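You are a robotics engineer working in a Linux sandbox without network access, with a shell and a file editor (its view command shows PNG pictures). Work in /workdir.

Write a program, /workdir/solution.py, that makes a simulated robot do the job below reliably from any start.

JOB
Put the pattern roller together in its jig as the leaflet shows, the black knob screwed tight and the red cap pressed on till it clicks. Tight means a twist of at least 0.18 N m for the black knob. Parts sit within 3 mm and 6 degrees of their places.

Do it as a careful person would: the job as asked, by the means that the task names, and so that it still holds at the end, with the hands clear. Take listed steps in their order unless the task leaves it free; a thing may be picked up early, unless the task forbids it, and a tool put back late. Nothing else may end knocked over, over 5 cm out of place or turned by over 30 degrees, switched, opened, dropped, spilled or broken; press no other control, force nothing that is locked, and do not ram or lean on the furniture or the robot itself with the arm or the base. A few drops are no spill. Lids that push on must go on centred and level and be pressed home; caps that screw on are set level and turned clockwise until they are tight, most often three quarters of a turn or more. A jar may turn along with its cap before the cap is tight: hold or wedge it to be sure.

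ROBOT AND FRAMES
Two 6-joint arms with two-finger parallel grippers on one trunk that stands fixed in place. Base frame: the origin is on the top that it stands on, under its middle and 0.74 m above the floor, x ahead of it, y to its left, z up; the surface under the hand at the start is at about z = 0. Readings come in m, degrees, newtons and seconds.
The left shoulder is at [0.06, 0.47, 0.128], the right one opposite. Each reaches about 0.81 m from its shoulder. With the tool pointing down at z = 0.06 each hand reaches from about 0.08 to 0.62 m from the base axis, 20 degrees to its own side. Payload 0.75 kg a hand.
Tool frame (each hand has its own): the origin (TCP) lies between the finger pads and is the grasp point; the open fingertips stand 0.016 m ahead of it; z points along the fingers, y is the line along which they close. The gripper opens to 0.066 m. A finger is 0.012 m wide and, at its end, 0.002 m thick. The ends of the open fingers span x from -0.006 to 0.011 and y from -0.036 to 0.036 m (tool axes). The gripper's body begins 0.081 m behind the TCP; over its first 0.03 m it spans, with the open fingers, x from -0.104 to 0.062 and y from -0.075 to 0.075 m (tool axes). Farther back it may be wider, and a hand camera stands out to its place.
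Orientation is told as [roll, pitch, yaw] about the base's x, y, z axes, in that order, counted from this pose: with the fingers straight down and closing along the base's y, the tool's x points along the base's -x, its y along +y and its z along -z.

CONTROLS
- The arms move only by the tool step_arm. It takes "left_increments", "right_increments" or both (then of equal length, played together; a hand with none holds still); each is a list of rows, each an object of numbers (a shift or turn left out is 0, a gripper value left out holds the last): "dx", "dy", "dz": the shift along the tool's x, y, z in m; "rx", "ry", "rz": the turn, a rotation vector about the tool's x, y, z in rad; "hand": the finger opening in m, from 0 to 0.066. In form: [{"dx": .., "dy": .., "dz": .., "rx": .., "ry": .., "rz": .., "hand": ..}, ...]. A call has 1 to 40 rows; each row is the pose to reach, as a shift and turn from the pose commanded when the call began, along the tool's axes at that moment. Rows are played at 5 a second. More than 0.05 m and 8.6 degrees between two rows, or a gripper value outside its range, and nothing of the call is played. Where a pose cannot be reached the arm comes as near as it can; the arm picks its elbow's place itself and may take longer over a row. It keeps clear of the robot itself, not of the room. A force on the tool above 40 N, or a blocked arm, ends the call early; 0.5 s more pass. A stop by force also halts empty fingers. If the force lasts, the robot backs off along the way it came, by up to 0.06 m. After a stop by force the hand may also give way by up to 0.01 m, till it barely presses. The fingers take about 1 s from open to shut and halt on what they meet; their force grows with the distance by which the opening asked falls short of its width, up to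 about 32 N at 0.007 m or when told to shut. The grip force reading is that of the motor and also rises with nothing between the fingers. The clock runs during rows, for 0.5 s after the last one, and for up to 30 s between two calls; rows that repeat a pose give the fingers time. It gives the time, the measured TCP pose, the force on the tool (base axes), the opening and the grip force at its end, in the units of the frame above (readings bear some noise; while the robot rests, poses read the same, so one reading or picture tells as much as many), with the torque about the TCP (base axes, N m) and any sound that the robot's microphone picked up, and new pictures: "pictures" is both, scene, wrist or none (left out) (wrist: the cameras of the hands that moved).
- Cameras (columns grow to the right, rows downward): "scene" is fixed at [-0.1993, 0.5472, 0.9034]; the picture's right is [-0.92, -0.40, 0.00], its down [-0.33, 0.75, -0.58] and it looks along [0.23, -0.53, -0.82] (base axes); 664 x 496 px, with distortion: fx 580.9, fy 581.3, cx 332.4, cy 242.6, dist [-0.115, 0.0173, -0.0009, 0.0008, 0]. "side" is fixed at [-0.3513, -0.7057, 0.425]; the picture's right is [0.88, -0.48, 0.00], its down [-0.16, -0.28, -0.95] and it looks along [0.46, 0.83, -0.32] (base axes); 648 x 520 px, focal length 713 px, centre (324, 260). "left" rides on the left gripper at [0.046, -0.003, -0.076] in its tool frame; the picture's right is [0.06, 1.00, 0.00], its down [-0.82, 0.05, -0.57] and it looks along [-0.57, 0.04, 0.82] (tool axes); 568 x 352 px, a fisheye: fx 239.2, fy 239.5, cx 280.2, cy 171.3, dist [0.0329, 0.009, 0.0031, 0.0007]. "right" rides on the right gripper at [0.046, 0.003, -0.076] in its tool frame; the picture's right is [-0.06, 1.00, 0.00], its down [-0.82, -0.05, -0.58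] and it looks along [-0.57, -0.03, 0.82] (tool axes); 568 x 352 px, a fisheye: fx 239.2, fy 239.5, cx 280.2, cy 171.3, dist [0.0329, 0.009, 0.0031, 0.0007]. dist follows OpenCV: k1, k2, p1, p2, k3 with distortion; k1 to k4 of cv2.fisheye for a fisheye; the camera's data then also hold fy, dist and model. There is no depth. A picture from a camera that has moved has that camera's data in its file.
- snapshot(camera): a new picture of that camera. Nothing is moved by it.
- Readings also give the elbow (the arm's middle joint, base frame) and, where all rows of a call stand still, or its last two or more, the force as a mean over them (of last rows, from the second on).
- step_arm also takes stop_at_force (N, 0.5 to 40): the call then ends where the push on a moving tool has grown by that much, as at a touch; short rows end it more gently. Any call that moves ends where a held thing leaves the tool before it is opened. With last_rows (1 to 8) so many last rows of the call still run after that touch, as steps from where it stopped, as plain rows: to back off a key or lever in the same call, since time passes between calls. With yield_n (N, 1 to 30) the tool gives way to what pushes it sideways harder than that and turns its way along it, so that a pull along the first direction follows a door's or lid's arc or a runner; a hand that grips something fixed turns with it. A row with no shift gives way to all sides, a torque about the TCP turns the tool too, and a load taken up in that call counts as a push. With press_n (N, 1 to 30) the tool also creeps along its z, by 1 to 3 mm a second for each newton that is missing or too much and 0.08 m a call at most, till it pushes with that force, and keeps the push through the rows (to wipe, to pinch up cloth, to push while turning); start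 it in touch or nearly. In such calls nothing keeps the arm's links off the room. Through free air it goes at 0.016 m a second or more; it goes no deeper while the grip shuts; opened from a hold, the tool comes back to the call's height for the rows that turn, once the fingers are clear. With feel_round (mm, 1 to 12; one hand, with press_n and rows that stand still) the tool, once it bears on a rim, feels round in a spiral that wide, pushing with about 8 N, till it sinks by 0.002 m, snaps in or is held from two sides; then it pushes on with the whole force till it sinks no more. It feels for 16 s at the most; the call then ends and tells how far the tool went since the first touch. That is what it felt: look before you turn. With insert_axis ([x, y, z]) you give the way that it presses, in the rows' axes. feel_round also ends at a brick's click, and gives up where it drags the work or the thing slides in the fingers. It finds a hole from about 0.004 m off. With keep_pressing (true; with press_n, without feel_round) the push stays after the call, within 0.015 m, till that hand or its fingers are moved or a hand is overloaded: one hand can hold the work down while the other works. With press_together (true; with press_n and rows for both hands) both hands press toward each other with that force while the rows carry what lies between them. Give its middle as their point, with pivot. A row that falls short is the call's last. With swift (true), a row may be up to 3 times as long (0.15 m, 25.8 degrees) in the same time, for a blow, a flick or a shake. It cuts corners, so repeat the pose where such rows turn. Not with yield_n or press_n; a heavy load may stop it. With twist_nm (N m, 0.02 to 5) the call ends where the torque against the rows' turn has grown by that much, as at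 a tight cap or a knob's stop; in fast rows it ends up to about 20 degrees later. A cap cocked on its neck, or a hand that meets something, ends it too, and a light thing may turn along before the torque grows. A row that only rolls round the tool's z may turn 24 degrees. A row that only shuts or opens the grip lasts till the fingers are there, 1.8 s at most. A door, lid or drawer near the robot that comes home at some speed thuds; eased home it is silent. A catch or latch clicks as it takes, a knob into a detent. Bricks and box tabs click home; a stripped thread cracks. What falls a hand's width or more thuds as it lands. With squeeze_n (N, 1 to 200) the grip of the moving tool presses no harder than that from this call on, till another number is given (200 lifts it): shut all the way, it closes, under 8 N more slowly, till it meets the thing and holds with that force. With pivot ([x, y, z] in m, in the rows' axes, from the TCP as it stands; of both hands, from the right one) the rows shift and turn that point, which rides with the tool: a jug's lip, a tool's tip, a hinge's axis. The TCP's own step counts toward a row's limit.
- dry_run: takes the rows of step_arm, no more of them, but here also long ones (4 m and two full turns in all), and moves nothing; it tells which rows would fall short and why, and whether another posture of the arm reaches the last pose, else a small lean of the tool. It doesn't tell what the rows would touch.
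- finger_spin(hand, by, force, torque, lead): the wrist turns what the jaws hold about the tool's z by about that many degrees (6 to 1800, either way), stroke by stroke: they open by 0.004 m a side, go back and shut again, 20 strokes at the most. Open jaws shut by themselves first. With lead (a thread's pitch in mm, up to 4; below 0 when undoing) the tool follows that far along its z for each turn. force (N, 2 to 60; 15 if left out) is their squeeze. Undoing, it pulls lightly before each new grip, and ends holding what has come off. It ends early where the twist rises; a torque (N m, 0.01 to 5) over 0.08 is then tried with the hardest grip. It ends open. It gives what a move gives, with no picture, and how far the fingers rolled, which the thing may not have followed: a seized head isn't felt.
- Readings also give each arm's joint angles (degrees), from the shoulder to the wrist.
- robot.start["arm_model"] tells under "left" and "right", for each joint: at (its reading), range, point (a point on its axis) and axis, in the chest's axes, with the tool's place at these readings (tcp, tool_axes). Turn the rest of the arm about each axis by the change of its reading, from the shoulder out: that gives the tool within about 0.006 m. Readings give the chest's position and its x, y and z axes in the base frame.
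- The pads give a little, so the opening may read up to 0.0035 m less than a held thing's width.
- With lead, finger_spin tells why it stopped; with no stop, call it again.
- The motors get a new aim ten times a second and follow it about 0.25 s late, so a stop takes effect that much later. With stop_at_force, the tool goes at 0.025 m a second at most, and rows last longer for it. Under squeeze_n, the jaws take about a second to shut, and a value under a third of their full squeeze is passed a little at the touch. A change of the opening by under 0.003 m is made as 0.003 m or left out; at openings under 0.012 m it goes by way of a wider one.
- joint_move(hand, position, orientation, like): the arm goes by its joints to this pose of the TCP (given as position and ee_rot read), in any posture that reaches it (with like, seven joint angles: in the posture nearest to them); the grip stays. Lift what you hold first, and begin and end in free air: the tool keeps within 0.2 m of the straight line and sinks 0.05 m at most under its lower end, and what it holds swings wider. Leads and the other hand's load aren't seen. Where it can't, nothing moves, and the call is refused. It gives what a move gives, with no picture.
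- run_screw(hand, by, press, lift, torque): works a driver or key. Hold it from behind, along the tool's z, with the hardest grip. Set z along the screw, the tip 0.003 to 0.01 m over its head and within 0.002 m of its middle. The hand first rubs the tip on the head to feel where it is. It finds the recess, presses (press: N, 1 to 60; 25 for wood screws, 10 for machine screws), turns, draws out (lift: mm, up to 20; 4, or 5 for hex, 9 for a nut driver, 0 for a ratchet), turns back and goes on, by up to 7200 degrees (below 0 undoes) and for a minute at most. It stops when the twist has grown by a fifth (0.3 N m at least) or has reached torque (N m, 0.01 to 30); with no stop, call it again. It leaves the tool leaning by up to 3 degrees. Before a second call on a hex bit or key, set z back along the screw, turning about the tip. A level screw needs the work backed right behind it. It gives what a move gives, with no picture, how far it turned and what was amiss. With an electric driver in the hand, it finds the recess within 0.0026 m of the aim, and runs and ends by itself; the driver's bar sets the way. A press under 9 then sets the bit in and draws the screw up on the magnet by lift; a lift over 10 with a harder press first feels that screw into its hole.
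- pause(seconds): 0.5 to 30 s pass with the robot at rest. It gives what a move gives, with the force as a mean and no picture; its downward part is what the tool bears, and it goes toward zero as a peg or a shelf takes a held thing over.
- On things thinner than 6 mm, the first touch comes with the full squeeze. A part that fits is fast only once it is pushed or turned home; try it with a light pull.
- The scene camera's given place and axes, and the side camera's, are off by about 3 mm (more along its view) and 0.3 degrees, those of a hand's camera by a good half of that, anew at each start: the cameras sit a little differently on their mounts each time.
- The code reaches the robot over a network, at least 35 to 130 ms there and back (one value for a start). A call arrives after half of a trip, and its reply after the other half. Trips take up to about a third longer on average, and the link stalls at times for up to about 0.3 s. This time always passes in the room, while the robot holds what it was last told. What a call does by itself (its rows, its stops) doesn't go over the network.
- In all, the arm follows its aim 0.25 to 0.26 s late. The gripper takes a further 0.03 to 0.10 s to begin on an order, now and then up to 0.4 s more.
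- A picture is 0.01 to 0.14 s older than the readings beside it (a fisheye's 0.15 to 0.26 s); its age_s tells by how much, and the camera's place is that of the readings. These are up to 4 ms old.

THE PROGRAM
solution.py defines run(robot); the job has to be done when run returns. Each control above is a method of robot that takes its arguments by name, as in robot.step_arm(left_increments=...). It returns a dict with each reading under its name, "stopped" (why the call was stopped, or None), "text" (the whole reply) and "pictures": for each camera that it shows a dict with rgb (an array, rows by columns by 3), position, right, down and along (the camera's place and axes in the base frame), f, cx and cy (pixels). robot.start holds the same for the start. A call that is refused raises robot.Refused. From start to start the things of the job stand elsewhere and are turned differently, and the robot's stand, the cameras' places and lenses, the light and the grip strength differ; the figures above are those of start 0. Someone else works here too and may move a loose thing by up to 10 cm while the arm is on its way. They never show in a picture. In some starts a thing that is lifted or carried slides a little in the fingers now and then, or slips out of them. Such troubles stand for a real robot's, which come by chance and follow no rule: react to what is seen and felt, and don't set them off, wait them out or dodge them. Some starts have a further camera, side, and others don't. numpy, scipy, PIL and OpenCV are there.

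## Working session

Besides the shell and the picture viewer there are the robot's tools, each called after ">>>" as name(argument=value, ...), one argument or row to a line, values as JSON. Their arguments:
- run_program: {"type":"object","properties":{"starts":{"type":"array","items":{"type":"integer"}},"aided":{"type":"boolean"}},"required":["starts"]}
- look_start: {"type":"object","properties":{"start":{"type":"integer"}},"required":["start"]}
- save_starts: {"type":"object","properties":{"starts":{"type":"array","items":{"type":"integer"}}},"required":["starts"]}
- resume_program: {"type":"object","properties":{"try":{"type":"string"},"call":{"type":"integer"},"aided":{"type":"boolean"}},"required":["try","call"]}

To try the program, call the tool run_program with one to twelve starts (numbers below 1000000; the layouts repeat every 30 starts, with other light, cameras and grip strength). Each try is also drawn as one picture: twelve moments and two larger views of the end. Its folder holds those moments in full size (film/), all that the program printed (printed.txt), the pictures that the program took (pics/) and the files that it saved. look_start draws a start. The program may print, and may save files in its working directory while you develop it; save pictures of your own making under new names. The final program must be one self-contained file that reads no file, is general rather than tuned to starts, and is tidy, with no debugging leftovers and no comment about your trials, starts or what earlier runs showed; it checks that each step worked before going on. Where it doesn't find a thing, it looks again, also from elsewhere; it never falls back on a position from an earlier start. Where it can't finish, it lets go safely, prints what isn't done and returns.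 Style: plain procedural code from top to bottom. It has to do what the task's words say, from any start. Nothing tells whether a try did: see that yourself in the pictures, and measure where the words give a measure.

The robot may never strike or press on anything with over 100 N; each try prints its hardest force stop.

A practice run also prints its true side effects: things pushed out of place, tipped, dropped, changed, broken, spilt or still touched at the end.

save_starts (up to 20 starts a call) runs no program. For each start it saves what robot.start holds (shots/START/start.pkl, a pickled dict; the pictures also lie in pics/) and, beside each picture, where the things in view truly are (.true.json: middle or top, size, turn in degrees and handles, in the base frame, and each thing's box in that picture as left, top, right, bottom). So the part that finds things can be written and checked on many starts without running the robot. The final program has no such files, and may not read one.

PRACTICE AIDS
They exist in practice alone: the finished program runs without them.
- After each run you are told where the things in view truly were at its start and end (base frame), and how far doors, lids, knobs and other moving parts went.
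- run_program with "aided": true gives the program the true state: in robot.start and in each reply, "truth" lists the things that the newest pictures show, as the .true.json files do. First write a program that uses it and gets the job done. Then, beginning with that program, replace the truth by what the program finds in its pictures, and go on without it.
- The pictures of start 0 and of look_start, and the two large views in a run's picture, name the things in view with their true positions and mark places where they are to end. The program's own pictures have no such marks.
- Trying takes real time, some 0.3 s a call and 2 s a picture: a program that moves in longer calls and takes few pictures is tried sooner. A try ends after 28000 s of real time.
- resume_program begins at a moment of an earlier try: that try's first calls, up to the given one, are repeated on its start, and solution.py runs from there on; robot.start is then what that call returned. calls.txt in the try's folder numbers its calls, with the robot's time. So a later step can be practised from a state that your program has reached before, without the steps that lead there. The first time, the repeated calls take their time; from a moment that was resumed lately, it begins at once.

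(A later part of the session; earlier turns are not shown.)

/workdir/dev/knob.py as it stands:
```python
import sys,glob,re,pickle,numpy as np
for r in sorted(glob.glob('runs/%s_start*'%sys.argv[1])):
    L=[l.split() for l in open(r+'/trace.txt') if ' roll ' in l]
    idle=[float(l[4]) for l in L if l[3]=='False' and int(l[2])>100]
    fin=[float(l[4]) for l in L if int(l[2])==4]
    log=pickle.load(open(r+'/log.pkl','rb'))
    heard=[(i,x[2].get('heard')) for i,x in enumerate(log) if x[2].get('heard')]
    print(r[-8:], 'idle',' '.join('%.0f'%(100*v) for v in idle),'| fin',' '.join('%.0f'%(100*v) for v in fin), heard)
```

>>> run_program(
  starts=[118,109,125,126,127,128,129,130,131,132,148,149],
)

```text
start 118: the program ran to its end; ended at 816 s after 423 calls; force stops 0; side effects: none; picture: runs/035_start118/film.png
truly, at the start (base frame, m): blue wave ring middle [0.15, 0.212, 0.015], turned -90.0 degrees; orange diamond ring middle [0.055, 0.297, 0.015], turned -78.0 degrees; teal bubble ring middle [0.15, 0.297, 0.015], turned -66.0 degrees; red zigzag ring middle [0.055, 0.212, 0.015], turned -54.0 degrees; brass collar middle [0.078, 0.358, 0.012], turned 90.0 degrees; brass collar middle [0.128, 0.358, 0.012], turned 90.0 degrees; square core middle [0.158, -0.124, 0.036], turned -89.0 degrees; ink roller middle [0.16, -0.189, 0.044], turned -89.0 degrees; wooden grip middle [0.162, -0.254, 0.044], turned -89.0 degrees; side plate middle [0.036, -0.192, 0.019], turned -89.0 degrees; black knob middle [0.101, -0.23, 0.017], turned 91.0 degrees; red axle cap middle [0.099, -0.15, 0.016], turned 91.0 degrees; pattern roller leaflet middle [0.433, 0.047, 0.133], turned -106.0 degrees; roller frame middle [0.125, 0.03, 0.072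], turned -90.0 degrees; roller jig middle [0.125, 0.03, 0.015], turned -90.0 degrees; ring board middle [0.1, 0.275, 0.004], turned -90.0 degrees
truly, at the end (base frame, m): blue wave ring middle [0.125, 0.087, 0.045], turned -89.0 degrees; orange diamond ring middle [0.125, 0.087, 0.059], turned -89.0 degrees; teal bubble ring middle [0.125, 0.087, 0.073], turned -89.0 degrees; red zigzag ring middle [0.125, 0.087, 0.087], turned -88.0 degrees; brass collar middle [0.125, 0.087, 0.098], turned 79.0 degrees; square core middle [0.125, 0.087, 0.066], turned -90.0 degrees; ink roller middle [0.125, 0.047, 0.067], turned -89.0 degrees; wooden grip middle [0.124, -0.028, 0.067], turned -91.0 degrees; side plate middle [0.125, 0.031, 0.106], turned -90.0 degrees; black knob middle [0.124, -0.028, 0.118], turned 58.0 degrees; red axle cap middle [0.125, 0.087, 0.117], turned 91.0 degrees; large blue pan middle [0.197, -0.432, 0.008], turned -88.0 degrees; ring board middle [0.1, 0.275, 0.004], turned -90.0 degrees; large pink pan middle [0.27, -0.432, 0.008], turned -84.0 degrees; large red pan middle [0.197, -0.492, 0.008], turned -94.0 degrees; roller parts board middle [0.096, -0.192, 0.011], turned -89.0 degrees
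423 The roller is put together.

start 109: the program ran to its end; ended at 826 s after 405 calls; force stops 0; side effects: none; picture: runs/035_start109/film.png
truly, at the start (base frame, m): blue wave ring middle [0.156, 0.208, 0.015], turned -98.0 degrees; orange diamond ring middle [0.073, 0.305, 0.015], turned -86.0 degrees; teal bubble ring middle [0.167, 0.292, 0.015], turned -74.0 degrees; red zigzag ring middle [0.062, 0.221, 0.015], turned -62.0 degrees; brass collar middle [0.104, 0.362, 0.012], turned 82.0 degrees; brass collar middle [0.154, 0.356, 0.012], turned 82.0 degrees; square core middle [0.137, -0.165, 0.036], turned -109.0 degrees; ink roller middle [0.115, -0.226, 0.044], turned -109.0 degrees; wooden grip middle [0.094, -0.288, 0.044], turned -109.0 degrees; side plate middle [-0.002, -0.186, 0.019], turned -109.0 degrees; black knob middle [0.045, -0.244, 0.017], turned 71.0 degrees; red axle cap middle [0.072, -0.169, 0.016], turned 71.0 degrees; pattern roller leaflet middle [0.404, 0.009, 0.133], turned -72.0 degrees; roller frame middle [0.125, 0.03, 0.072], turned -90.0 degrees; roller jig middle [0.125, 0.03, 0.015], turned -90.0 degrees; teal t-shirt middle [0.508, 0.554, 0.03], its own corners (two of the hem, then the upper outer ends) [[0.543, 0.542, 0.002], [0.534, 0.484, 0.002], [0.553, 0.521, 0.023], [0.474, 0.553, 0.002]], the middle of its top edge [0.475, 0.49, 0.003], 21% lying open
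truly, at the end (base frame, m): blue wave ring middle [0.126, 0.083, 0.045], turned -90.0 degrees; orange diamond ring middle [0.125, 0.084, 0.059], turned -91.0 degrees; teal bubble ring middle [0.126, 0.084, 0.073], turned -90.0 degrees; red zigzag ring middle [0.126, 0.084, 0.087], turned -90.0 degrees; brass collar middle [0.126, 0.084, 0.098], turned 63.0 degrees; brass collar middle [0.126, 0.084, 0.035], turned 54.0 degrees; square core middle [0.126, 0.084, 0.066], turned -90.0 degrees; ink roller middle [0.126, 0.044, 0.067], turned -110.0 degrees; wooden grip middle [0.124, -0.031, 0.067], turned -110.0 degrees; side plate middle [0.125, 0.027, 0.106], turned -91.0 degrees; black knob middle [0.125, -0.031, 0.118], turned 42.0 degrees; red axle cap middle [0.126, 0.084, 0.118], turned 70.0 degrees; ring board middle [0.115, 0.277, 0.004], turned -98.0 degrees; large blue pan middle [0.197, -0.432, 0.008], turned -88.0 degrees; large pink pan middle [0.27, -0.432, 0.008], turned -84.0 degrees; large red pan middle [0.197, -0.492, 0.008], turned -94.0 degrees
405 The roller is put together.

start 125: the program ran to its end; ended at 878 s after 451 calls; force stops 0; side effects: none; picture: runs/035_start125/film.png
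truly, at the start (base frame, m): blue wave ring middle [0.149, 0.208, 0.015], turned -95.0 degrees; orange diamond ring middle [0.061, 0.3, 0.015], turned -83.0 degrees; teal bubble ring middle [0.155, 0.293, 0.015], turned -71.0 degrees; red zigzag ring middle [0.054, 0.215, 0.015], turned -59.0 degrees; brass collar middle [0.088, 0.359, 0.012], turned 85.0 degrees; brass collar middle [0.138, 0.355, 0.012], turned 85.0 degrees; square core middle [0.137, -0.142, 0.036], turned -83.0 degrees; ink roller middle [0.146, -0.207, 0.044], turned -83.0 degrees; wooden grip middle [0.154, -0.271, 0.044], turned -83.0 degrees; side plate middle [0.023, -0.222, 0.019], turned -83.0 degrees; black knob middle [0.091, -0.254, 0.017], turned 97.0 degrees; red axle cap middle [0.081, -0.175, 0.016], turned 97.0 degrees; pattern roller leaflet middle [0.402, 0.107, 0.133], turned -102.0 degrees; roller frame middle [0.125, 0.03, 0.072], turned -90.0 degrees; roller jig middle [0.125, 0.03, 0.015], turned -90.0 degrees; ring board middle [0.104, 0.275, 0.004], turned -95.0 degrees
truly, at the end (base frame, m): blue wave ring middle [0.126, 0.088, 0.045], turned -90.0 degrees; orange diamond ring middle [0.126, 0.088, 0.059], turned -90.0 degrees; teal bubble ring middle [0.126, 0.088, 0.073], turned -90.0 degrees; red zigzag ring middle [0.126, 0.088, 0.087], turned -90.0 degrees; brass collar middle [0.126, 0.088, 0.098], turned 74.0 degrees; brass collar middle [0.125, 0.088, 0.035], turned 76.0 degrees; square core middle [0.126, 0.088, 0.066], turned -90.0 degrees; ink roller middle [0.125, 0.048, 0.067], turned -84.0 degrees; wooden grip middle [0.125, -0.026, 0.067], turned -84.0 degrees; side plate middle [0.125, 0.032, 0.106], turned -91.0 degrees; black knob middle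 [0.125, -0.027, 0.118], turned 63.0 degrees; red axle cap middle [0.125, 0.088, 0.117], turned 97.0 degrees; large blue pan middle [0.197, -0.432, 0.008], turned -88.0 degrees; ring board middle [0.104, 0.275, 0.004], turned -95.0 degrees; large pink pan middle [0.27, -0.432, 0.008], turned -84.0 degrees; roller parts board middle [0.084, -0.216, 0.011], turned -83.0 degrees
451 The roller is put together.

start 126: the program ran to its end; ended at 858 s after 435 calls; force stops 0; side effects: none; picture: runs/035_start126/film.png
truly, at the start (base frame, m): blue wave ring middle [0.134, 0.208, 0.015], turned -97.0 degrees; orange diamond ring middle [0.05, 0.304, 0.015], turned -85.0 degrees; teal bubble ring middle [0.145, 0.292, 0.015], turned -73.0 degrees; red zigzag ring middle [0.039, 0.22, 0.015], turned -61.0 degrees; brass collar middle [0.081, 0.362, 0.012], turned 83.0 degrees; brass collar middle [0.131, 0.356, 0.012], turned 83.0 degrees; square core middle [0.129, -0.131, 0.036], turned -72.0 degrees; ink roller middle [0.149, -0.193, 0.044], turned -72.0 degrees; wooden grip middle [0.17, -0.255, 0.044], turned -72.0 degrees; side plate middle [0.032, -0.232, 0.019], turned -72.0 degrees; black knob middle [0.105, -0.25, 0.017], turned 108.0 degrees; red axle cap middle [0.08, -0.174, 0.016], turned 108.0 degrees; pattern roller leaflet middle [0.428, 0.067, 0.133], turned -83.0 degrees; roller frame middle [0.125, 0.03, 0.072], turned -90.0 degrees; roller jig middle [0.125, 0.03, 0.015], turned -90.0 degrees; ring board middle [0.092, 0.277, 0.004], turned -97.0 degrees
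truly, at the end (base frame, m): blue wave ring middle [0.125, 0.088, 0.045], turned -90.0 degrees; orange diamond ring middle [0.126, 0.089, 0.059], turned -90.0 degrees; teal bubble ring middle [0.126, 0.089, 0.073], turned -90.0 degrees; red zigzag ring middle [0.126, 0.089, 0.087], turned -90.0 degrees; brass collar middle [0.125, 0.088, 0.098], turned 43.0 degrees; brass collar middle [0.125, 0.089, 0.035], turned 66.0 degrees; square core middle [0.125, 0.088, 0.066], turned -90.0 degrees; ink roller middle [0.125, 0.048, 0.067], turned -72.0 degrees; wooden grip middle [0.124, -0.026, 0.067], turned -57.0 degrees; side plate middle [0.125, 0.032, 0.106], turned -91.0 degrees; black knob middle [0.125, -0.026, 0.118], turned 76.0 degrees; red axle cap middle [0.125, 0.089, 0.117], turned 107.0 degrees; large blue pan middle [0.197, -0.432, 0.008], turned -88.0 degrees; ring board middle [0.092, 0.277, 0.004], turned -97.0 degrees; large pink pan middle [0.27, -0.432, 0.008], turned -84.0 degrees; roller parts board middle [0.089, -0.215, 0.011], turned -72.0 degrees
86 blue ring: it is not where it was seen
435 The roller is put together.

start 127: the program ran to its end; ended at 871 s after 454 calls; force stops 0; side effects: none; picture: runs/035_start127/film.png
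truly, at the start (base frame, m): blue wave ring middle [0.152, 0.21, 0.015], turned -98.0 degrees; orange diamond ring middle [0.069, 0.307, 0.015], turned -86.0 degrees; teal bubble ring middle [0.164, 0.294, 0.015], turned -74.0 degrees; red zigzag ring middle [0.058, 0.223, 0.015], turned -62.0 degrees; brass collar middle [0.1, 0.364, 0.012], turned 82.0 degrees; brass collar middle [0.15, 0.358, 0.012], turned 82.0 degrees; square core middle [0.151, -0.159, 0.036], turned -104.0 degrees; ink roller middle [0.136, -0.222, 0.044], turned -104.0 degrees; wooden grip middle [0.12, -0.285, 0.044], turned -104.0 degrees; side plate middle [0.015, -0.193, 0.019], turned -104.0 degrees; black knob middle [0.068, -0.247, 0.017], turned 76.0 degrees; red axle cap middle [0.087, -0.169, 0.016], turned 76.0 degrees; pattern roller leaflet middle [0.451, 0.106, 0.133], turned -93.0 degrees; roller frame middle [0.125, 0.03, 0.072], turned -90.0 degrees; roller jig middle [0.125, 0.03, 0.015], turned -90.0 degrees; ring board middle [0.111, 0.279, 0.004], turned -98.0 degrees
truly, at the end (base frame, m): blue wave ring middle [0.126, 0.086, 0.045], turned -91.0 degrees; orange diamond ring middle [0.126, 0.086, 0.059], turned -91.0 degrees; teal bubble ring middle [0.125, 0.086, 0.073], turned -91.0 degrees; red zigzag ring middle [0.125, 0.086, 0.087], turned -91.0 degrees; brass collar middle [0.125, 0.085, 0.098], turned 63.0 degrees; brass collar middle [0.126, 0.086, 0.035], turned 69.0 degrees; square core middle [0.126, 0.086, 0.066], turned -91.0 degrees; ink roller middle [0.125, 0.046, 0.067], turned -105.0 degrees; wooden grip middle [0.124, -0.029, 0.067], turned -103.0 degrees; side plate middle [0.125, 0.029, 0.106], turned -91.0 degrees; black knob middle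 [0.124, -0.03, 0.118], turned 44.0 degrees; red axle cap middle [0.125, 0.085, 0.117], turned 75.0 degrees; ring board middle [0.111, 0.279, 0.004], turned -98.0 degrees; large blue pan middle [0.197, -0.432, 0.008], turned -88.0 degrees; large pink pan middle [0.27, -0.432, 0.008], turned -84.0 degrees; roller parts board middle [0.076, -0.21, 0.011], turned -105.0 degrees
454 The roller is put together.

start 128: the program ran to its end; ended at 856 s after 433 calls; force stops 0; side effects: none; picture: runs/035_start128/film.png
truly, at the start (base frame, m): blue wave ring middle [0.15, 0.212, 0.015], turned -90.0 degrees; orange diamond ring middle [0.055, 0.297, 0.015], turned -78.0 degrees; teal bubble ring middle [0.15, 0.297, 0.015], turned -66.0 degrees; red zigzag ring middle [0.055, 0.212, 0.015], turned -54.0 degrees; brass collar middle [0.078, 0.358, 0.012], turned 90.0 degrees; brass collar middle [0.128, 0.358, 0.012], turned 90.0 degrees; square core middle [0.137, -0.165, 0.036], turned -98.0 degrees; ink roller middle [0.129, -0.229, 0.044], turned -98.0 degrees; wooden grip middle [0.12, -0.294, 0.044], turned -98.0 degrees; side plate middle [0.006, -0.213, 0.019], turned -98.0 degrees; black knob middle [0.064, -0.261, 0.017], turned 82.0 degrees; red axle cap middle [0.075, -0.182, 0.016], turned 82.0 degrees; pattern roller leaflet middle [0.45, -0.019, 0.133], turned -70.0 degrees; roller frame middle [0.125, 0.03, 0.072], turned -90.0 degrees; roller jig middle [0.125, 0.03, 0.015], turned -90.0 degrees; ring board middle [0.1, 0.275, 0.004], turned -90.0 degrees
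truly, at the end (base frame, m): blue wave ring middle [0.125, 0.084, 0.045], turned -89.0 degrees; orange diamond ring middle [0.125, 0.084, 0.059], turned -88.0 degrees; teal bubble ring middle [0.125, 0.084, 0.073], turned -90.0 degrees; red zigzag ring middle [0.125, 0.084, 0.087], turned -90.0 degrees; brass collar middle [0.126, 0.084, 0.098], turned 81.0 degrees; brass collar middle [0.125, 0.085, 0.035], turned 82.0 degrees; square core middle [0.126, 0.084, 0.066], turned -89.0 degrees; ink roller middle [0.126, 0.044, 0.067], turned -98.0 degrees; wooden grip middle [0.125, -0.031, 0.067], turned -90.0 degrees; side plate middle [0.126, 0.028, 0.106], turned -91.0 degrees; black knob middle [0.125, -0.031, 0.118], turned 51.0 degrees; red axle cap middle [0.126, 0.084, 0.117], turned 82.0 degrees; large blue pan middle [0.197, -0.432, 0.008], turned -88.0 degrees; ring board middle [0.1, 0.275, 0.004], turned -90.0 degrees; large pink pan middle [0.27, -0.432, 0.008], turned -84.0 degrees; roller parts board middle [0.067, -0.223, 0.011], turned -98.0 degrees
223 grip: stopped in row 7 (right hand): the held thing left the tool; the commanded pose is now the measured one
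433 The roller is put together.

start 129: the program ran to its end; ended at 861 s after 442 calls; force stops 0; side effects: none; picture: runs/035_start129/film.png
truly, at the start (base frame, m): blue wave ring middle [0.16, 0.208, 0.015], turned -96.0 degrees; orange diamond ring middle [0.074, 0.302, 0.015], turned -84.0 degrees; teal bubble ring middle [0.168, 0.293, 0.015], turned -72.0 degrees; red zigzag ring middle [0.065, 0.218, 0.015], turned -60.0 degrees; brass collar middle [0.103, 0.361, 0.012], turned 84.0 degrees; brass collar middle [0.152, 0.356, 0.012], turned 84.0 degrees; square core middle [0.14, -0.143, 0.036], turned -94.0 degrees; ink roller middle [0.135, -0.208, 0.044], turned -94.0 degrees; wooden grip middle [0.131, -0.273, 0.044], turned -94.0 degrees; side plate middle [0.012, -0.2, 0.019], turned -94.0 degrees; black knob middle [0.073, -0.244, 0.017], turned 86.0 degrees; red axle cap middle [0.078, -0.164, 0.016], turned 86.0 degrees; pattern roller leaflet middle [0.421, 0.066, 0.133], turned -92.0 degrees; roller frame middle [0.125, 0.03, 0.072], turned -90.0 degrees; roller jig middle [0.125, 0.03, 0.015], turned -90.0 degrees; ring board middle [0.116, 0.276, 0.004], turned -96.0 degrees
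truly, at the end (base frame, m): blue wave ring middle [0.125, 0.086, 0.045], turned -90.0 degrees; orange diamond ring middle [0.125, 0.085, 0.059], turned -90.0 degrees; teal bubble ring middle [0.125, 0.085, 0.073], turned -90.0 degrees; red zigzag ring middle [0.125, 0.085, 0.087], turned -90.0 degrees; brass collar middle [0.125, 0.085, 0.098], turned 71.0 degrees; brass collar middle [0.125, 0.085, 0.035], turned 71.0 degrees; square core middle [0.125, 0.085, 0.066], turned -90.0 degrees; ink roller middle [0.125, 0.045, 0.067], turned -93.0 degrees; wooden grip middle [0.124, -0.03, 0.067], turned -93.0 degrees; side plate middle [0.124, 0.029, 0.106], turned -91.0 degrees; black knob middle [0.125, -0.03, 0.118], turned 39.0 degrees; red axle cap middle [0.125, 0.085, 0.117], turned 87.0 degrees; large blue pan middle [0.197, -0.432, 0.008], turned -88.0 degrees; ring board middle [0.116, 0.276, 0.004], turned -96.0 degrees; large pink pan middle [0.27, -0.432, 0.008], turned -84.0 degrees; large red pan middle [0.197, -0.492, 0.008], turned -94.0 degrees
442 The roller is put together.

start 130: the program ran to its end; ended at 878 s after 444 calls; force stops 0; side effects: none; picture: runs/035_start130/film.png
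truly, at the start (base frame, m): blue wave ring middle [0.15, 0.212, 0.015], turned -90.0 degrees; orange diamond ring middle [0.055, 0.297, 0.015], turned -78.0 degrees; teal bubble ring middle [0.15, 0.297, 0.015], turned -66.0 degrees; red zigzag ring middle [0.055, 0.212, 0.015], turned -54.0 degrees; brass collar middle [0.078, 0.358, 0.012], turned 90.0 degrees; brass collar middle [0.128, 0.358, 0.012], turned 90.0 degrees; square core middle [0.125, -0.134, 0.036], turned -95.0 degrees; ink roller middle [0.119, -0.199, 0.044], turned -95.0 degrees; wooden grip middle [0.113, -0.264, 0.044], turned -95.0 degrees; side plate middle [-0.004, -0.187, 0.019], turned -95.0 degrees; black knob middle [0.056, -0.233, 0.017], turned 85.0 degrees; red axle cap middle [0.063, -0.153, 0.016], turned 85.0 degrees; pattern roller leaflet middle [0.408, 0.089, 0.133], turned -105.0 degrees; roller frame middle [0.125, 0.03, 0.072], turned -90.0 degrees; roller jig middle [0.125, 0.03, 0.015], turned -90.0 degrees; ring board middle [0.1, 0.275, 0.004], turned -90.0 degrees
truly, at the end (base frame, m): blue wave ring middle [0.127, 0.084, 0.045], turned -91.0 degrees; orange diamond ring middle [0.127, 0.084, 0.059], turned -91.0 degrees; teal bubble ring middle [0.127, 0.084, 0.073], turned -91.0 degrees; red zigzag ring middle [0.126, 0.083, 0.087], turned -91.0 degrees; brass collar middle [0.126, 0.083, 0.098], turned 80.0 degrees; brass collar middle [0.126, 0.083, 0.035], turned 80.0 degrees; square core middle [0.126, 0.083, 0.066], turned -91.0 degrees; ink roller middle [0.126, 0.043, 0.067], turned -92.0 degrees; wooden grip middle [0.125, -0.032, 0.067], turned -90.0 degrees; side plate middle [0.126, 0.027, 0.106], turned -91.0 degrees; black knob middle [0.125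, -0.032, 0.118], turned 39.0 degrees; red axle cap middle [0.126, 0.083, 0.117], turned 83.0 degrees; ring board middle [0.1, 0.275, 0.004], turned -90.0 degrees; large blue pan middle [0.197, -0.432, 0.008], turned -88.0 degrees; large pink pan middle [0.27, -0.432, 0.008], turned -84.0 degrees; large red pan middle [0.197, -0.492, 0.008], turned -94.0 degrees
444 The roller is put together.

start 131: the program ran to its end; ended at 837 s after 423 calls; force stops 0; side effects: none; picture: runs/035_start131/film.png
truly, at the start (base frame, m): blue wave ring middle [0.14, 0.212, 0.015], turned -91.0 degrees; orange diamond ring middle [0.046, 0.298, 0.015], turned -79.0 degrees; teal bubble ring middle [0.141, 0.297, 0.015], turned -67.0 degrees; red zigzag ring middle [0.045, 0.213, 0.015], turned -55.0 degrees; brass collar middle [0.07, 0.359, 0.012], turned 89.0 degrees; brass collar middle [0.12, 0.358, 0.012], turned 89.0 degrees; square core middle [0.137, -0.172, 0.036], turned -104.0 degrees; ink roller middle [0.121, -0.235, 0.044], turned -104.0 degrees; wooden grip middle [0.105, -0.298, 0.044], turned -104.0 degrees; side plate middle [0.001, -0.205, 0.019], turned -104.0 degrees; black knob middle [0.053, -0.259, 0.017], turned 76.0 degrees; red axle cap middle [0.073, -0.182, 0.016], turned 76.0 degrees; pattern roller leaflet middle [0.422, -0.053, 0.133], turned -84.0 degrees; roller frame middle [0.125, 0.03, 0.072], turned -90.0 degrees; roller jig middle [0.125, 0.03, 0.015], turned -90.0 degrees; ring board middle [0.091, 0.275, 0.004], turned -91.0 degrees
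truly, at the end (base frame, m): blue wave ring middle [0.126, 0.085, 0.045], turned -90.0 degrees; orange diamond ring middle [0.126, 0.086, 0.059], turned -90.0 degrees; teal bubble ring middle [0.125, 0.086, 0.073], turned -90.0 degrees; red zigzag ring middle [0.125, 0.086, 0.087], turned -90.0 degrees; brass collar middle [0.125, 0.086, 0.098], turned 84.0 degrees; brass collar middle [0.126, 0.086, 0.035], turned 80.0 degrees; square core middle [0.126, 0.086, 0.066], turned -91.0 degrees; ink roller middle [0.125, 0.046, 0.067], turned -94.0 degrees; wooden grip middle [0.125, -0.029, 0.067], turned -105.0 degrees; side plate middle [0.126, 0.029, 0.106], turned -91.0 degrees; black knob middle [0.124, -0.029, 0.118], turned 48.0 degrees; red axle cap middle [0.125, 0.086, 0.117], turned 76.0 degrees; large blue pan middle [0.197, -0.432, 0.008], turned -88.0 degrees; ring board middle [0.092, 0.263, 0.004], turned -91.0 degrees; large pink pan middle [0.27, -0.432, 0.008], turned -84.0 degrees; large red pan middle [0.197, -0.492, 0.008], turned -94.0 degrees
423 The roller is put together.

start 132: the program ran to its end; ended at 887 s after 456 calls; force stops 0; side effects: none; picture: runs/035_start132/film.png
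truly, at the start (base frame, m): blue wave ring middle [0.134, 0.208, 0.015], turned -94.0 degrees; orange diamond ring middle [0.046, 0.3, 0.015], turned -82.0 degrees; teal bubble ring middle [0.14, 0.293, 0.015], turned -70.0 degrees; red zigzag ring middle [0.039, 0.215, 0.015], turned -58.0 degrees; brass collar middle [0.073, 0.359, 0.012], turned 86.0 degrees; brass collar middle [0.123, 0.355, 0.012], turned 86.0 degrees; square core middle [0.148, -0.154, 0.036], turned -99.0 degrees; ink roller middle [0.139, -0.218, 0.044], turned -99.0 degrees; wooden grip middle [0.129, -0.282, 0.044], turned -99.0 degrees; side plate middle [0.016, -0.199, 0.019], turned -99.0 degrees; black knob middle [0.073, -0.249, 0.017], turned 81.0 degrees; red axle cap middle [0.085, -0.169, 0.016], turned 81.0 degrees; pattern roller leaflet middle [0.392, 0.157, 0.133], turned -92.0 degrees; roller frame middle [0.125, 0.03, 0.072], turned -90.0 degrees; roller jig middle [0.125, 0.03, 0.015], turned -90.0 degrees; ring board middle [0.089, 0.275, 0.004], turned -94.0 degrees
truly, at the end (base frame, m): blue wave ring middle [0.125, 0.088, 0.045], turned -90.0 degrees; orange diamond ring middle [0.125, 0.088, 0.059], turned -91.0 degrees; teal bubble ring middle [0.125, 0.089, 0.073], turned -91.0 degrees; red zigzag ring middle [0.125, 0.089, 0.087], turned -91.0 degrees; brass collar middle [0.125, 0.089, 0.098], turned -72.0 degrees; square core middle [0.125, 0.089, 0.066], turned -91.0 degrees; ink roller middle [0.125, 0.048, 0.067], turned -99.0 degrees; wooden grip middle [0.124, -0.026, 0.067], turned -91.0 degrees; side plate middle [0.125, 0.032, 0.106], turned -90.0 degrees; black knob middle [0.124, -0.027, 0.118], turned 63.0 degrees; red axle cap middle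 [0.125, 0.088, 0.117], turned 85.0 degrees; large blue pan middle [0.197, -0.432, 0.008], turned -88.0 degrees; large pink pan middle [0.27, -0.432, 0.008], turned -84.0 degrees; ring board middle [0.089, 0.275, 0.004], turned -94.0 degrees; large red pan middle [0.197, -0.492, 0.008], turned -94.0 degrees; roller parts board middle [0.077, -0.21, 0.011], turned -99.0 degrees
206 collar: stopped in row 6 (left hand): the held thing left the tool; the commanded pose is now the measured one
221 collar: stopped in row 21 (left hand): the held thing left the tool; the commanded pose is now the measured one
456 The roller is put together.

start 148: the program ran to its end; ended at 835 s after 412 calls; force stops 0; side effects: none; picture: runs/035_start148/film.png
truly, at the start (base frame, m): blue wave ring middle [0.15, 0.212, 0.015], turned -90.0 degrees; orange diamond ring middle [0.055, 0.297, 0.015], turned -78.0 degrees; teal bubble ring middle [0.15, 0.297, 0.015], turned -66.0 degrees; red zigzag ring middle [0.055, 0.212, 0.015], turned -54.0 degrees; brass collar middle [0.078, 0.358, 0.012], turned 90.0 degrees; brass collar middle [0.128, 0.358, 0.012], turned 90.0 degrees; square core middle [0.158, -0.124, 0.036], turned -89.0 degrees; ink roller middle [0.16, -0.189, 0.044], turned -89.0 degrees; wooden grip middle [0.161, -0.254, 0.044], turned -89.0 degrees; side plate middle [0.036, -0.192, 0.019], turned -89.0 degrees; black knob middle [0.101, -0.23, 0.017], turned 91.0 degrees; red axle cap middle [0.099, -0.15, 0.016], turned 91.0 degrees; pattern roller leaflet middle [0.433, 0.047, 0.133], turned -106.0 degrees; roller frame middle [0.125, 0.03, 0.072], turned -90.0 degrees; roller jig middle [0.125, 0.03, 0.015], turned -90.0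 degrees; ring board middle [0.1, 0.275, 0.004], turned -90.0 degrees
truly, at the end (base frame, m): blue wave ring middle [0.126, 0.084, 0.045], turned -90.0 degrees; orange diamond ring middle [0.126, 0.084, 0.059], turned -90.0 degrees; teal bubble ring middle [0.126, 0.084, 0.073], turned -90.0 degrees; red zigzag ring middle [0.126, 0.084, 0.087], turned -90.0 degrees; brass collar middle [0.126, 0.084, 0.098], turned 80.0 degrees; brass collar middle [0.126, 0.084, 0.035], turned 81.0 degrees; square core middle [0.126, 0.084, 0.066], turned -90.0 degrees; ink roller middle [0.126, 0.045, 0.067], turned -89.0 degrees; wooden grip middle [0.125, -0.03, 0.067], turned -90.0 degrees; side plate middle [0.126, 0.028, 0.106], turned -90.0 degrees; black knob middle [0.125, -0.03, 0.118], turned 58.0 degrees; red axle cap middle [0.126, 0.085, 0.117], turned 90.0 degrees; large blue pan middle [0.197, -0.432, 0.008], turned -88.0 degrees; ring board middle [0.1, 0.275, 0.004], turned -90.0 degrees; large pink pan middle [0.27, -0.432, 0.008], turned -84.0 degrees; large red pan middle [0.197, -0.492, 0.008], turned -94.0 degrees
111 orange ring: it is not where it was seen
412 The roller is put together.

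start 149: the program ran to its end; ended at 889 s after 467 calls; force stops 0; side effects: none; picture: runs/035_start149/film.png
truly, at the start (base frame, m): blue wave ring middle [0.14, 0.208, 0.015], turned -101.0 degrees; orange diamond ring middle [0.063, 0.309, 0.015], turned -89.0 degrees; teal bubble ring middle [0.156, 0.291, 0.015], turned -77.0 degrees; red zigzag ring middle [0.046, 0.226, 0.015], turned -65.0 degrees; brass collar middle [0.097, 0.365, 0.012], turned 79.0 degrees; brass collar middle [0.146, 0.355, 0.012], turned 79.0 degrees; square core middle [0.119, -0.143, 0.036], turned -83.0 degrees; ink roller middle [0.127, -0.208, 0.044], turned -83.0 degrees; wooden grip middle [0.135, -0.272, 0.044], turned -83.0 degrees; side plate middle [0.004, -0.222, 0.019], turned -83.0 degrees; black knob middle [0.072, -0.254, 0.017], turned 97.0 degrees; red axle cap middle [0.062, -0.175, 0.016], turned 97.0 degrees; pattern roller leaflet middle [0.429, 0.007, 0.133], turned -71.0 degrees; roller frame middle [0.125, 0.03, 0.072], turned -90.0 degrees; roller jig middle [0.125, 0.03, 0.015], turned -90.0 degrees; ring board middle [0.103, 0.279, 0.004], turned -101.0 degrees
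truly, at the end (base frame, m): blue wave ring middle [0.125, 0.087, 0.045], turned -92.0 degrees; orange diamond ring middle [0.125, 0.087, 0.059], turned -92.0 degrees; teal bubble ring middle [0.125, 0.087, 0.073], turned -92.0 degrees; red zigzag ring middle [0.125, 0.087, 0.087], turned -91.0 degrees; brass collar middle [0.125, 0.088, 0.098], turned 62.0 degrees; brass collar middle [0.125, 0.088, 0.035], turned 67.0 degrees; square core middle [0.125, 0.087, 0.066], turned -91.0 degrees; ink roller middle [0.125, 0.048, 0.067], turned -84.0 degrees; wooden grip middle [0.124, -0.027, 0.067], turned -91.0 degrees; side plate middle [0.124, 0.031, 0.106], turned -91.0 degrees; black knob middle [0.124, -0.027, 0.118], turned 67.0 degrees; red axle cap middle [0.125, 0.088, 0.117], turned 96.0 degrees; large blue pan middle [0.197, -0.432, 0.008], turned -88.0 degrees; ring board middle [0.103, 0.278, 0.004], turned -101.0 degrees; large pink pan middle [0.27, -0.432, 0.008], turned -84.0 degrees; large red pan middle [0.197, -0.492, 0.008], turned -94.0 degrees
467 The roller is put together.
```

```bash
cd /workdir && ls && ls src && wc -l src/*.py && diff -r src dev/src_035 && echo same; python dev/stat.py 035 2>&1 | tail -40; python dev/knob.py 035 2>&1 | tail -30
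```

```text
dev
pics
runs
shots
solution.py
src
start0
00_head.py
10_geometry.py
20_shapes.py
25_things.py
30_vision.py
40_belief.py
50_motion.py
60_plan.py
70_find.py
80_work.py
85_fasten.py
90_run.py
   56 src/00_head.py
   89 src/10_geometry.py
  107 src/20_shapes.py
   98 src/25_things.py
  210 src/30_vision.py
  253 src/40_belief.py
  250 src/50_motion.py
  158 src/60_plan.py
   95 src/70_find.py
  226 src/80_work.py
   61 src/85_fasten.py
  102 src/90_run.py
 1705 total
same
collar      calls  38  36  41  42  47  37  38  38  39  41  40  41 | surveys 111111111111 | placed 111111111111 min 0.90 | part 0.77 load 0.64 jig 0.80
core        calls  42  47  41  40  44  34  43  35  38  39  38  41 | surveys 112111111122 | placed 111111111111 min 0.70 | part 0.71 load 0.82 jig 0.77
blue ring   calls  30  28  28  31  32  25  27  36  28  27  29  28 | surveys 111211111111 | placed 111111111111 min 0.85 | part 0.15 load 0.79 jig 0.73
orange ring calls  28  29  25  24  23  23  26  28  24  25  29  24 | surveys 111111111121 | placed 111111111111 min 0.88 | part 0.09 load 0.81 jig 0.75
teal ring   calls  21  24  28  21  22  26  22  21  20  25  22  29 | surveys 111111111111 | placed 111111111111 min 0.88 | part 0.86 load 0.81 jig 0.75
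red ring    calls  20  18  25  22  22  22  23  18  19  24  19  47 | surveys 111111111111 | placed 111111111111 min 0.84 | part 0.88 load 0.81 jig 0.77
collar      calls  20  41  36  39  55  41  49  50  55  71  36  42 | surveys 152232333422 | placed 111111111411 min 0.80 | part 0.72 load 0.68 jig 0.75
grip        calls  35  31  37  35  34  53  32  36  32  31  29  33 | surveys 211123112211 | placed 111111111111 min 0.80 | part 0.84 load 0.64 jig 0.73
ink roller  calls  30  34  35  31  34  31  33  35  36  36  32  38 | surveys 111111111111 | placed 111111111111 min 0.77 | part 0.88 load 0.77 jig 0.69
side plate  calls  29  22  25  24  26  21  28  24  23  23  23  25 | surveys 111111111111 | placed 111111111111 min 0.98 | part 0.98 load 0.93 jig 0.76
red cap     calls  32  34  53  48  38  43  38  39  30  36  29  38 | surveys 111111111111 | placed 111111111111 min 0.88 | part 0.95 load 0.75 jig 0.60
knob        calls  80  79  77  78  77  77  83  84  79  78  86  81 | surveys 111111111121 | placed 111111111111 min 0.71 | part 0.86 load 0.74 jig 0.82
start109 idle 9 8 7 10 9 8 9 9 8 5 12 12 14 | fin 35 37 [(314, 'snap')]
start118 idle 9 4 10 7 14 9 5 10 10 7 8 8 14 | fin 30 23 27 32 36 37 [(334, 'snap')]
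start125 idle 11 8 13 10 15 8 10 8 12 13 11 10 18 | fin 33 37 42 [(370, 'snap')]
start126 idle 9 11 8 11 11 10 11 9 9 6 7 10 17 | fin 32 40 44 [(353, 'snap')]
start127 idle 10 8 8 8 9 10 12 9 8 8 13 11 12 | fin 28 32 37 41 [(367, 'snap')]
start128 idle 11 9 9 10 8 7 6 5 8 9 8 11 10 | fin 33 42 [(352, 'snap')]
start129 idle 9 10 10 6 10 8 11 12 9 10 8 11 10 | fin 31 32 39 42 [(355, 'snap')]
start130 idle 8 8 9 9 12 8 7 12 3 10 11 9 8 | fin 31 39 29 19 17 38 [(356, 'snap')]
start131 idle 8 10 8 13 10 16 11 9 9 9 7 8 11 | fin 31 33 31 18 26 37 [(335, 'snap')]
start132 idle 6 13 8 9 12 10 16 11 3 9 10 11 11 | fin 32 39 42 [(221, 'thud'), (365, 'snap')]
start148 idle 8 6 10 5 4 7 12 8 6 14 9 9 13 | fin 20 17 27 28 38 42 [(317, 'snap')]
start149 idle 11 15 11 9 12 12 11 13 13 11 8 8 11 | fin 37 37 [(368, 'snap')]
```

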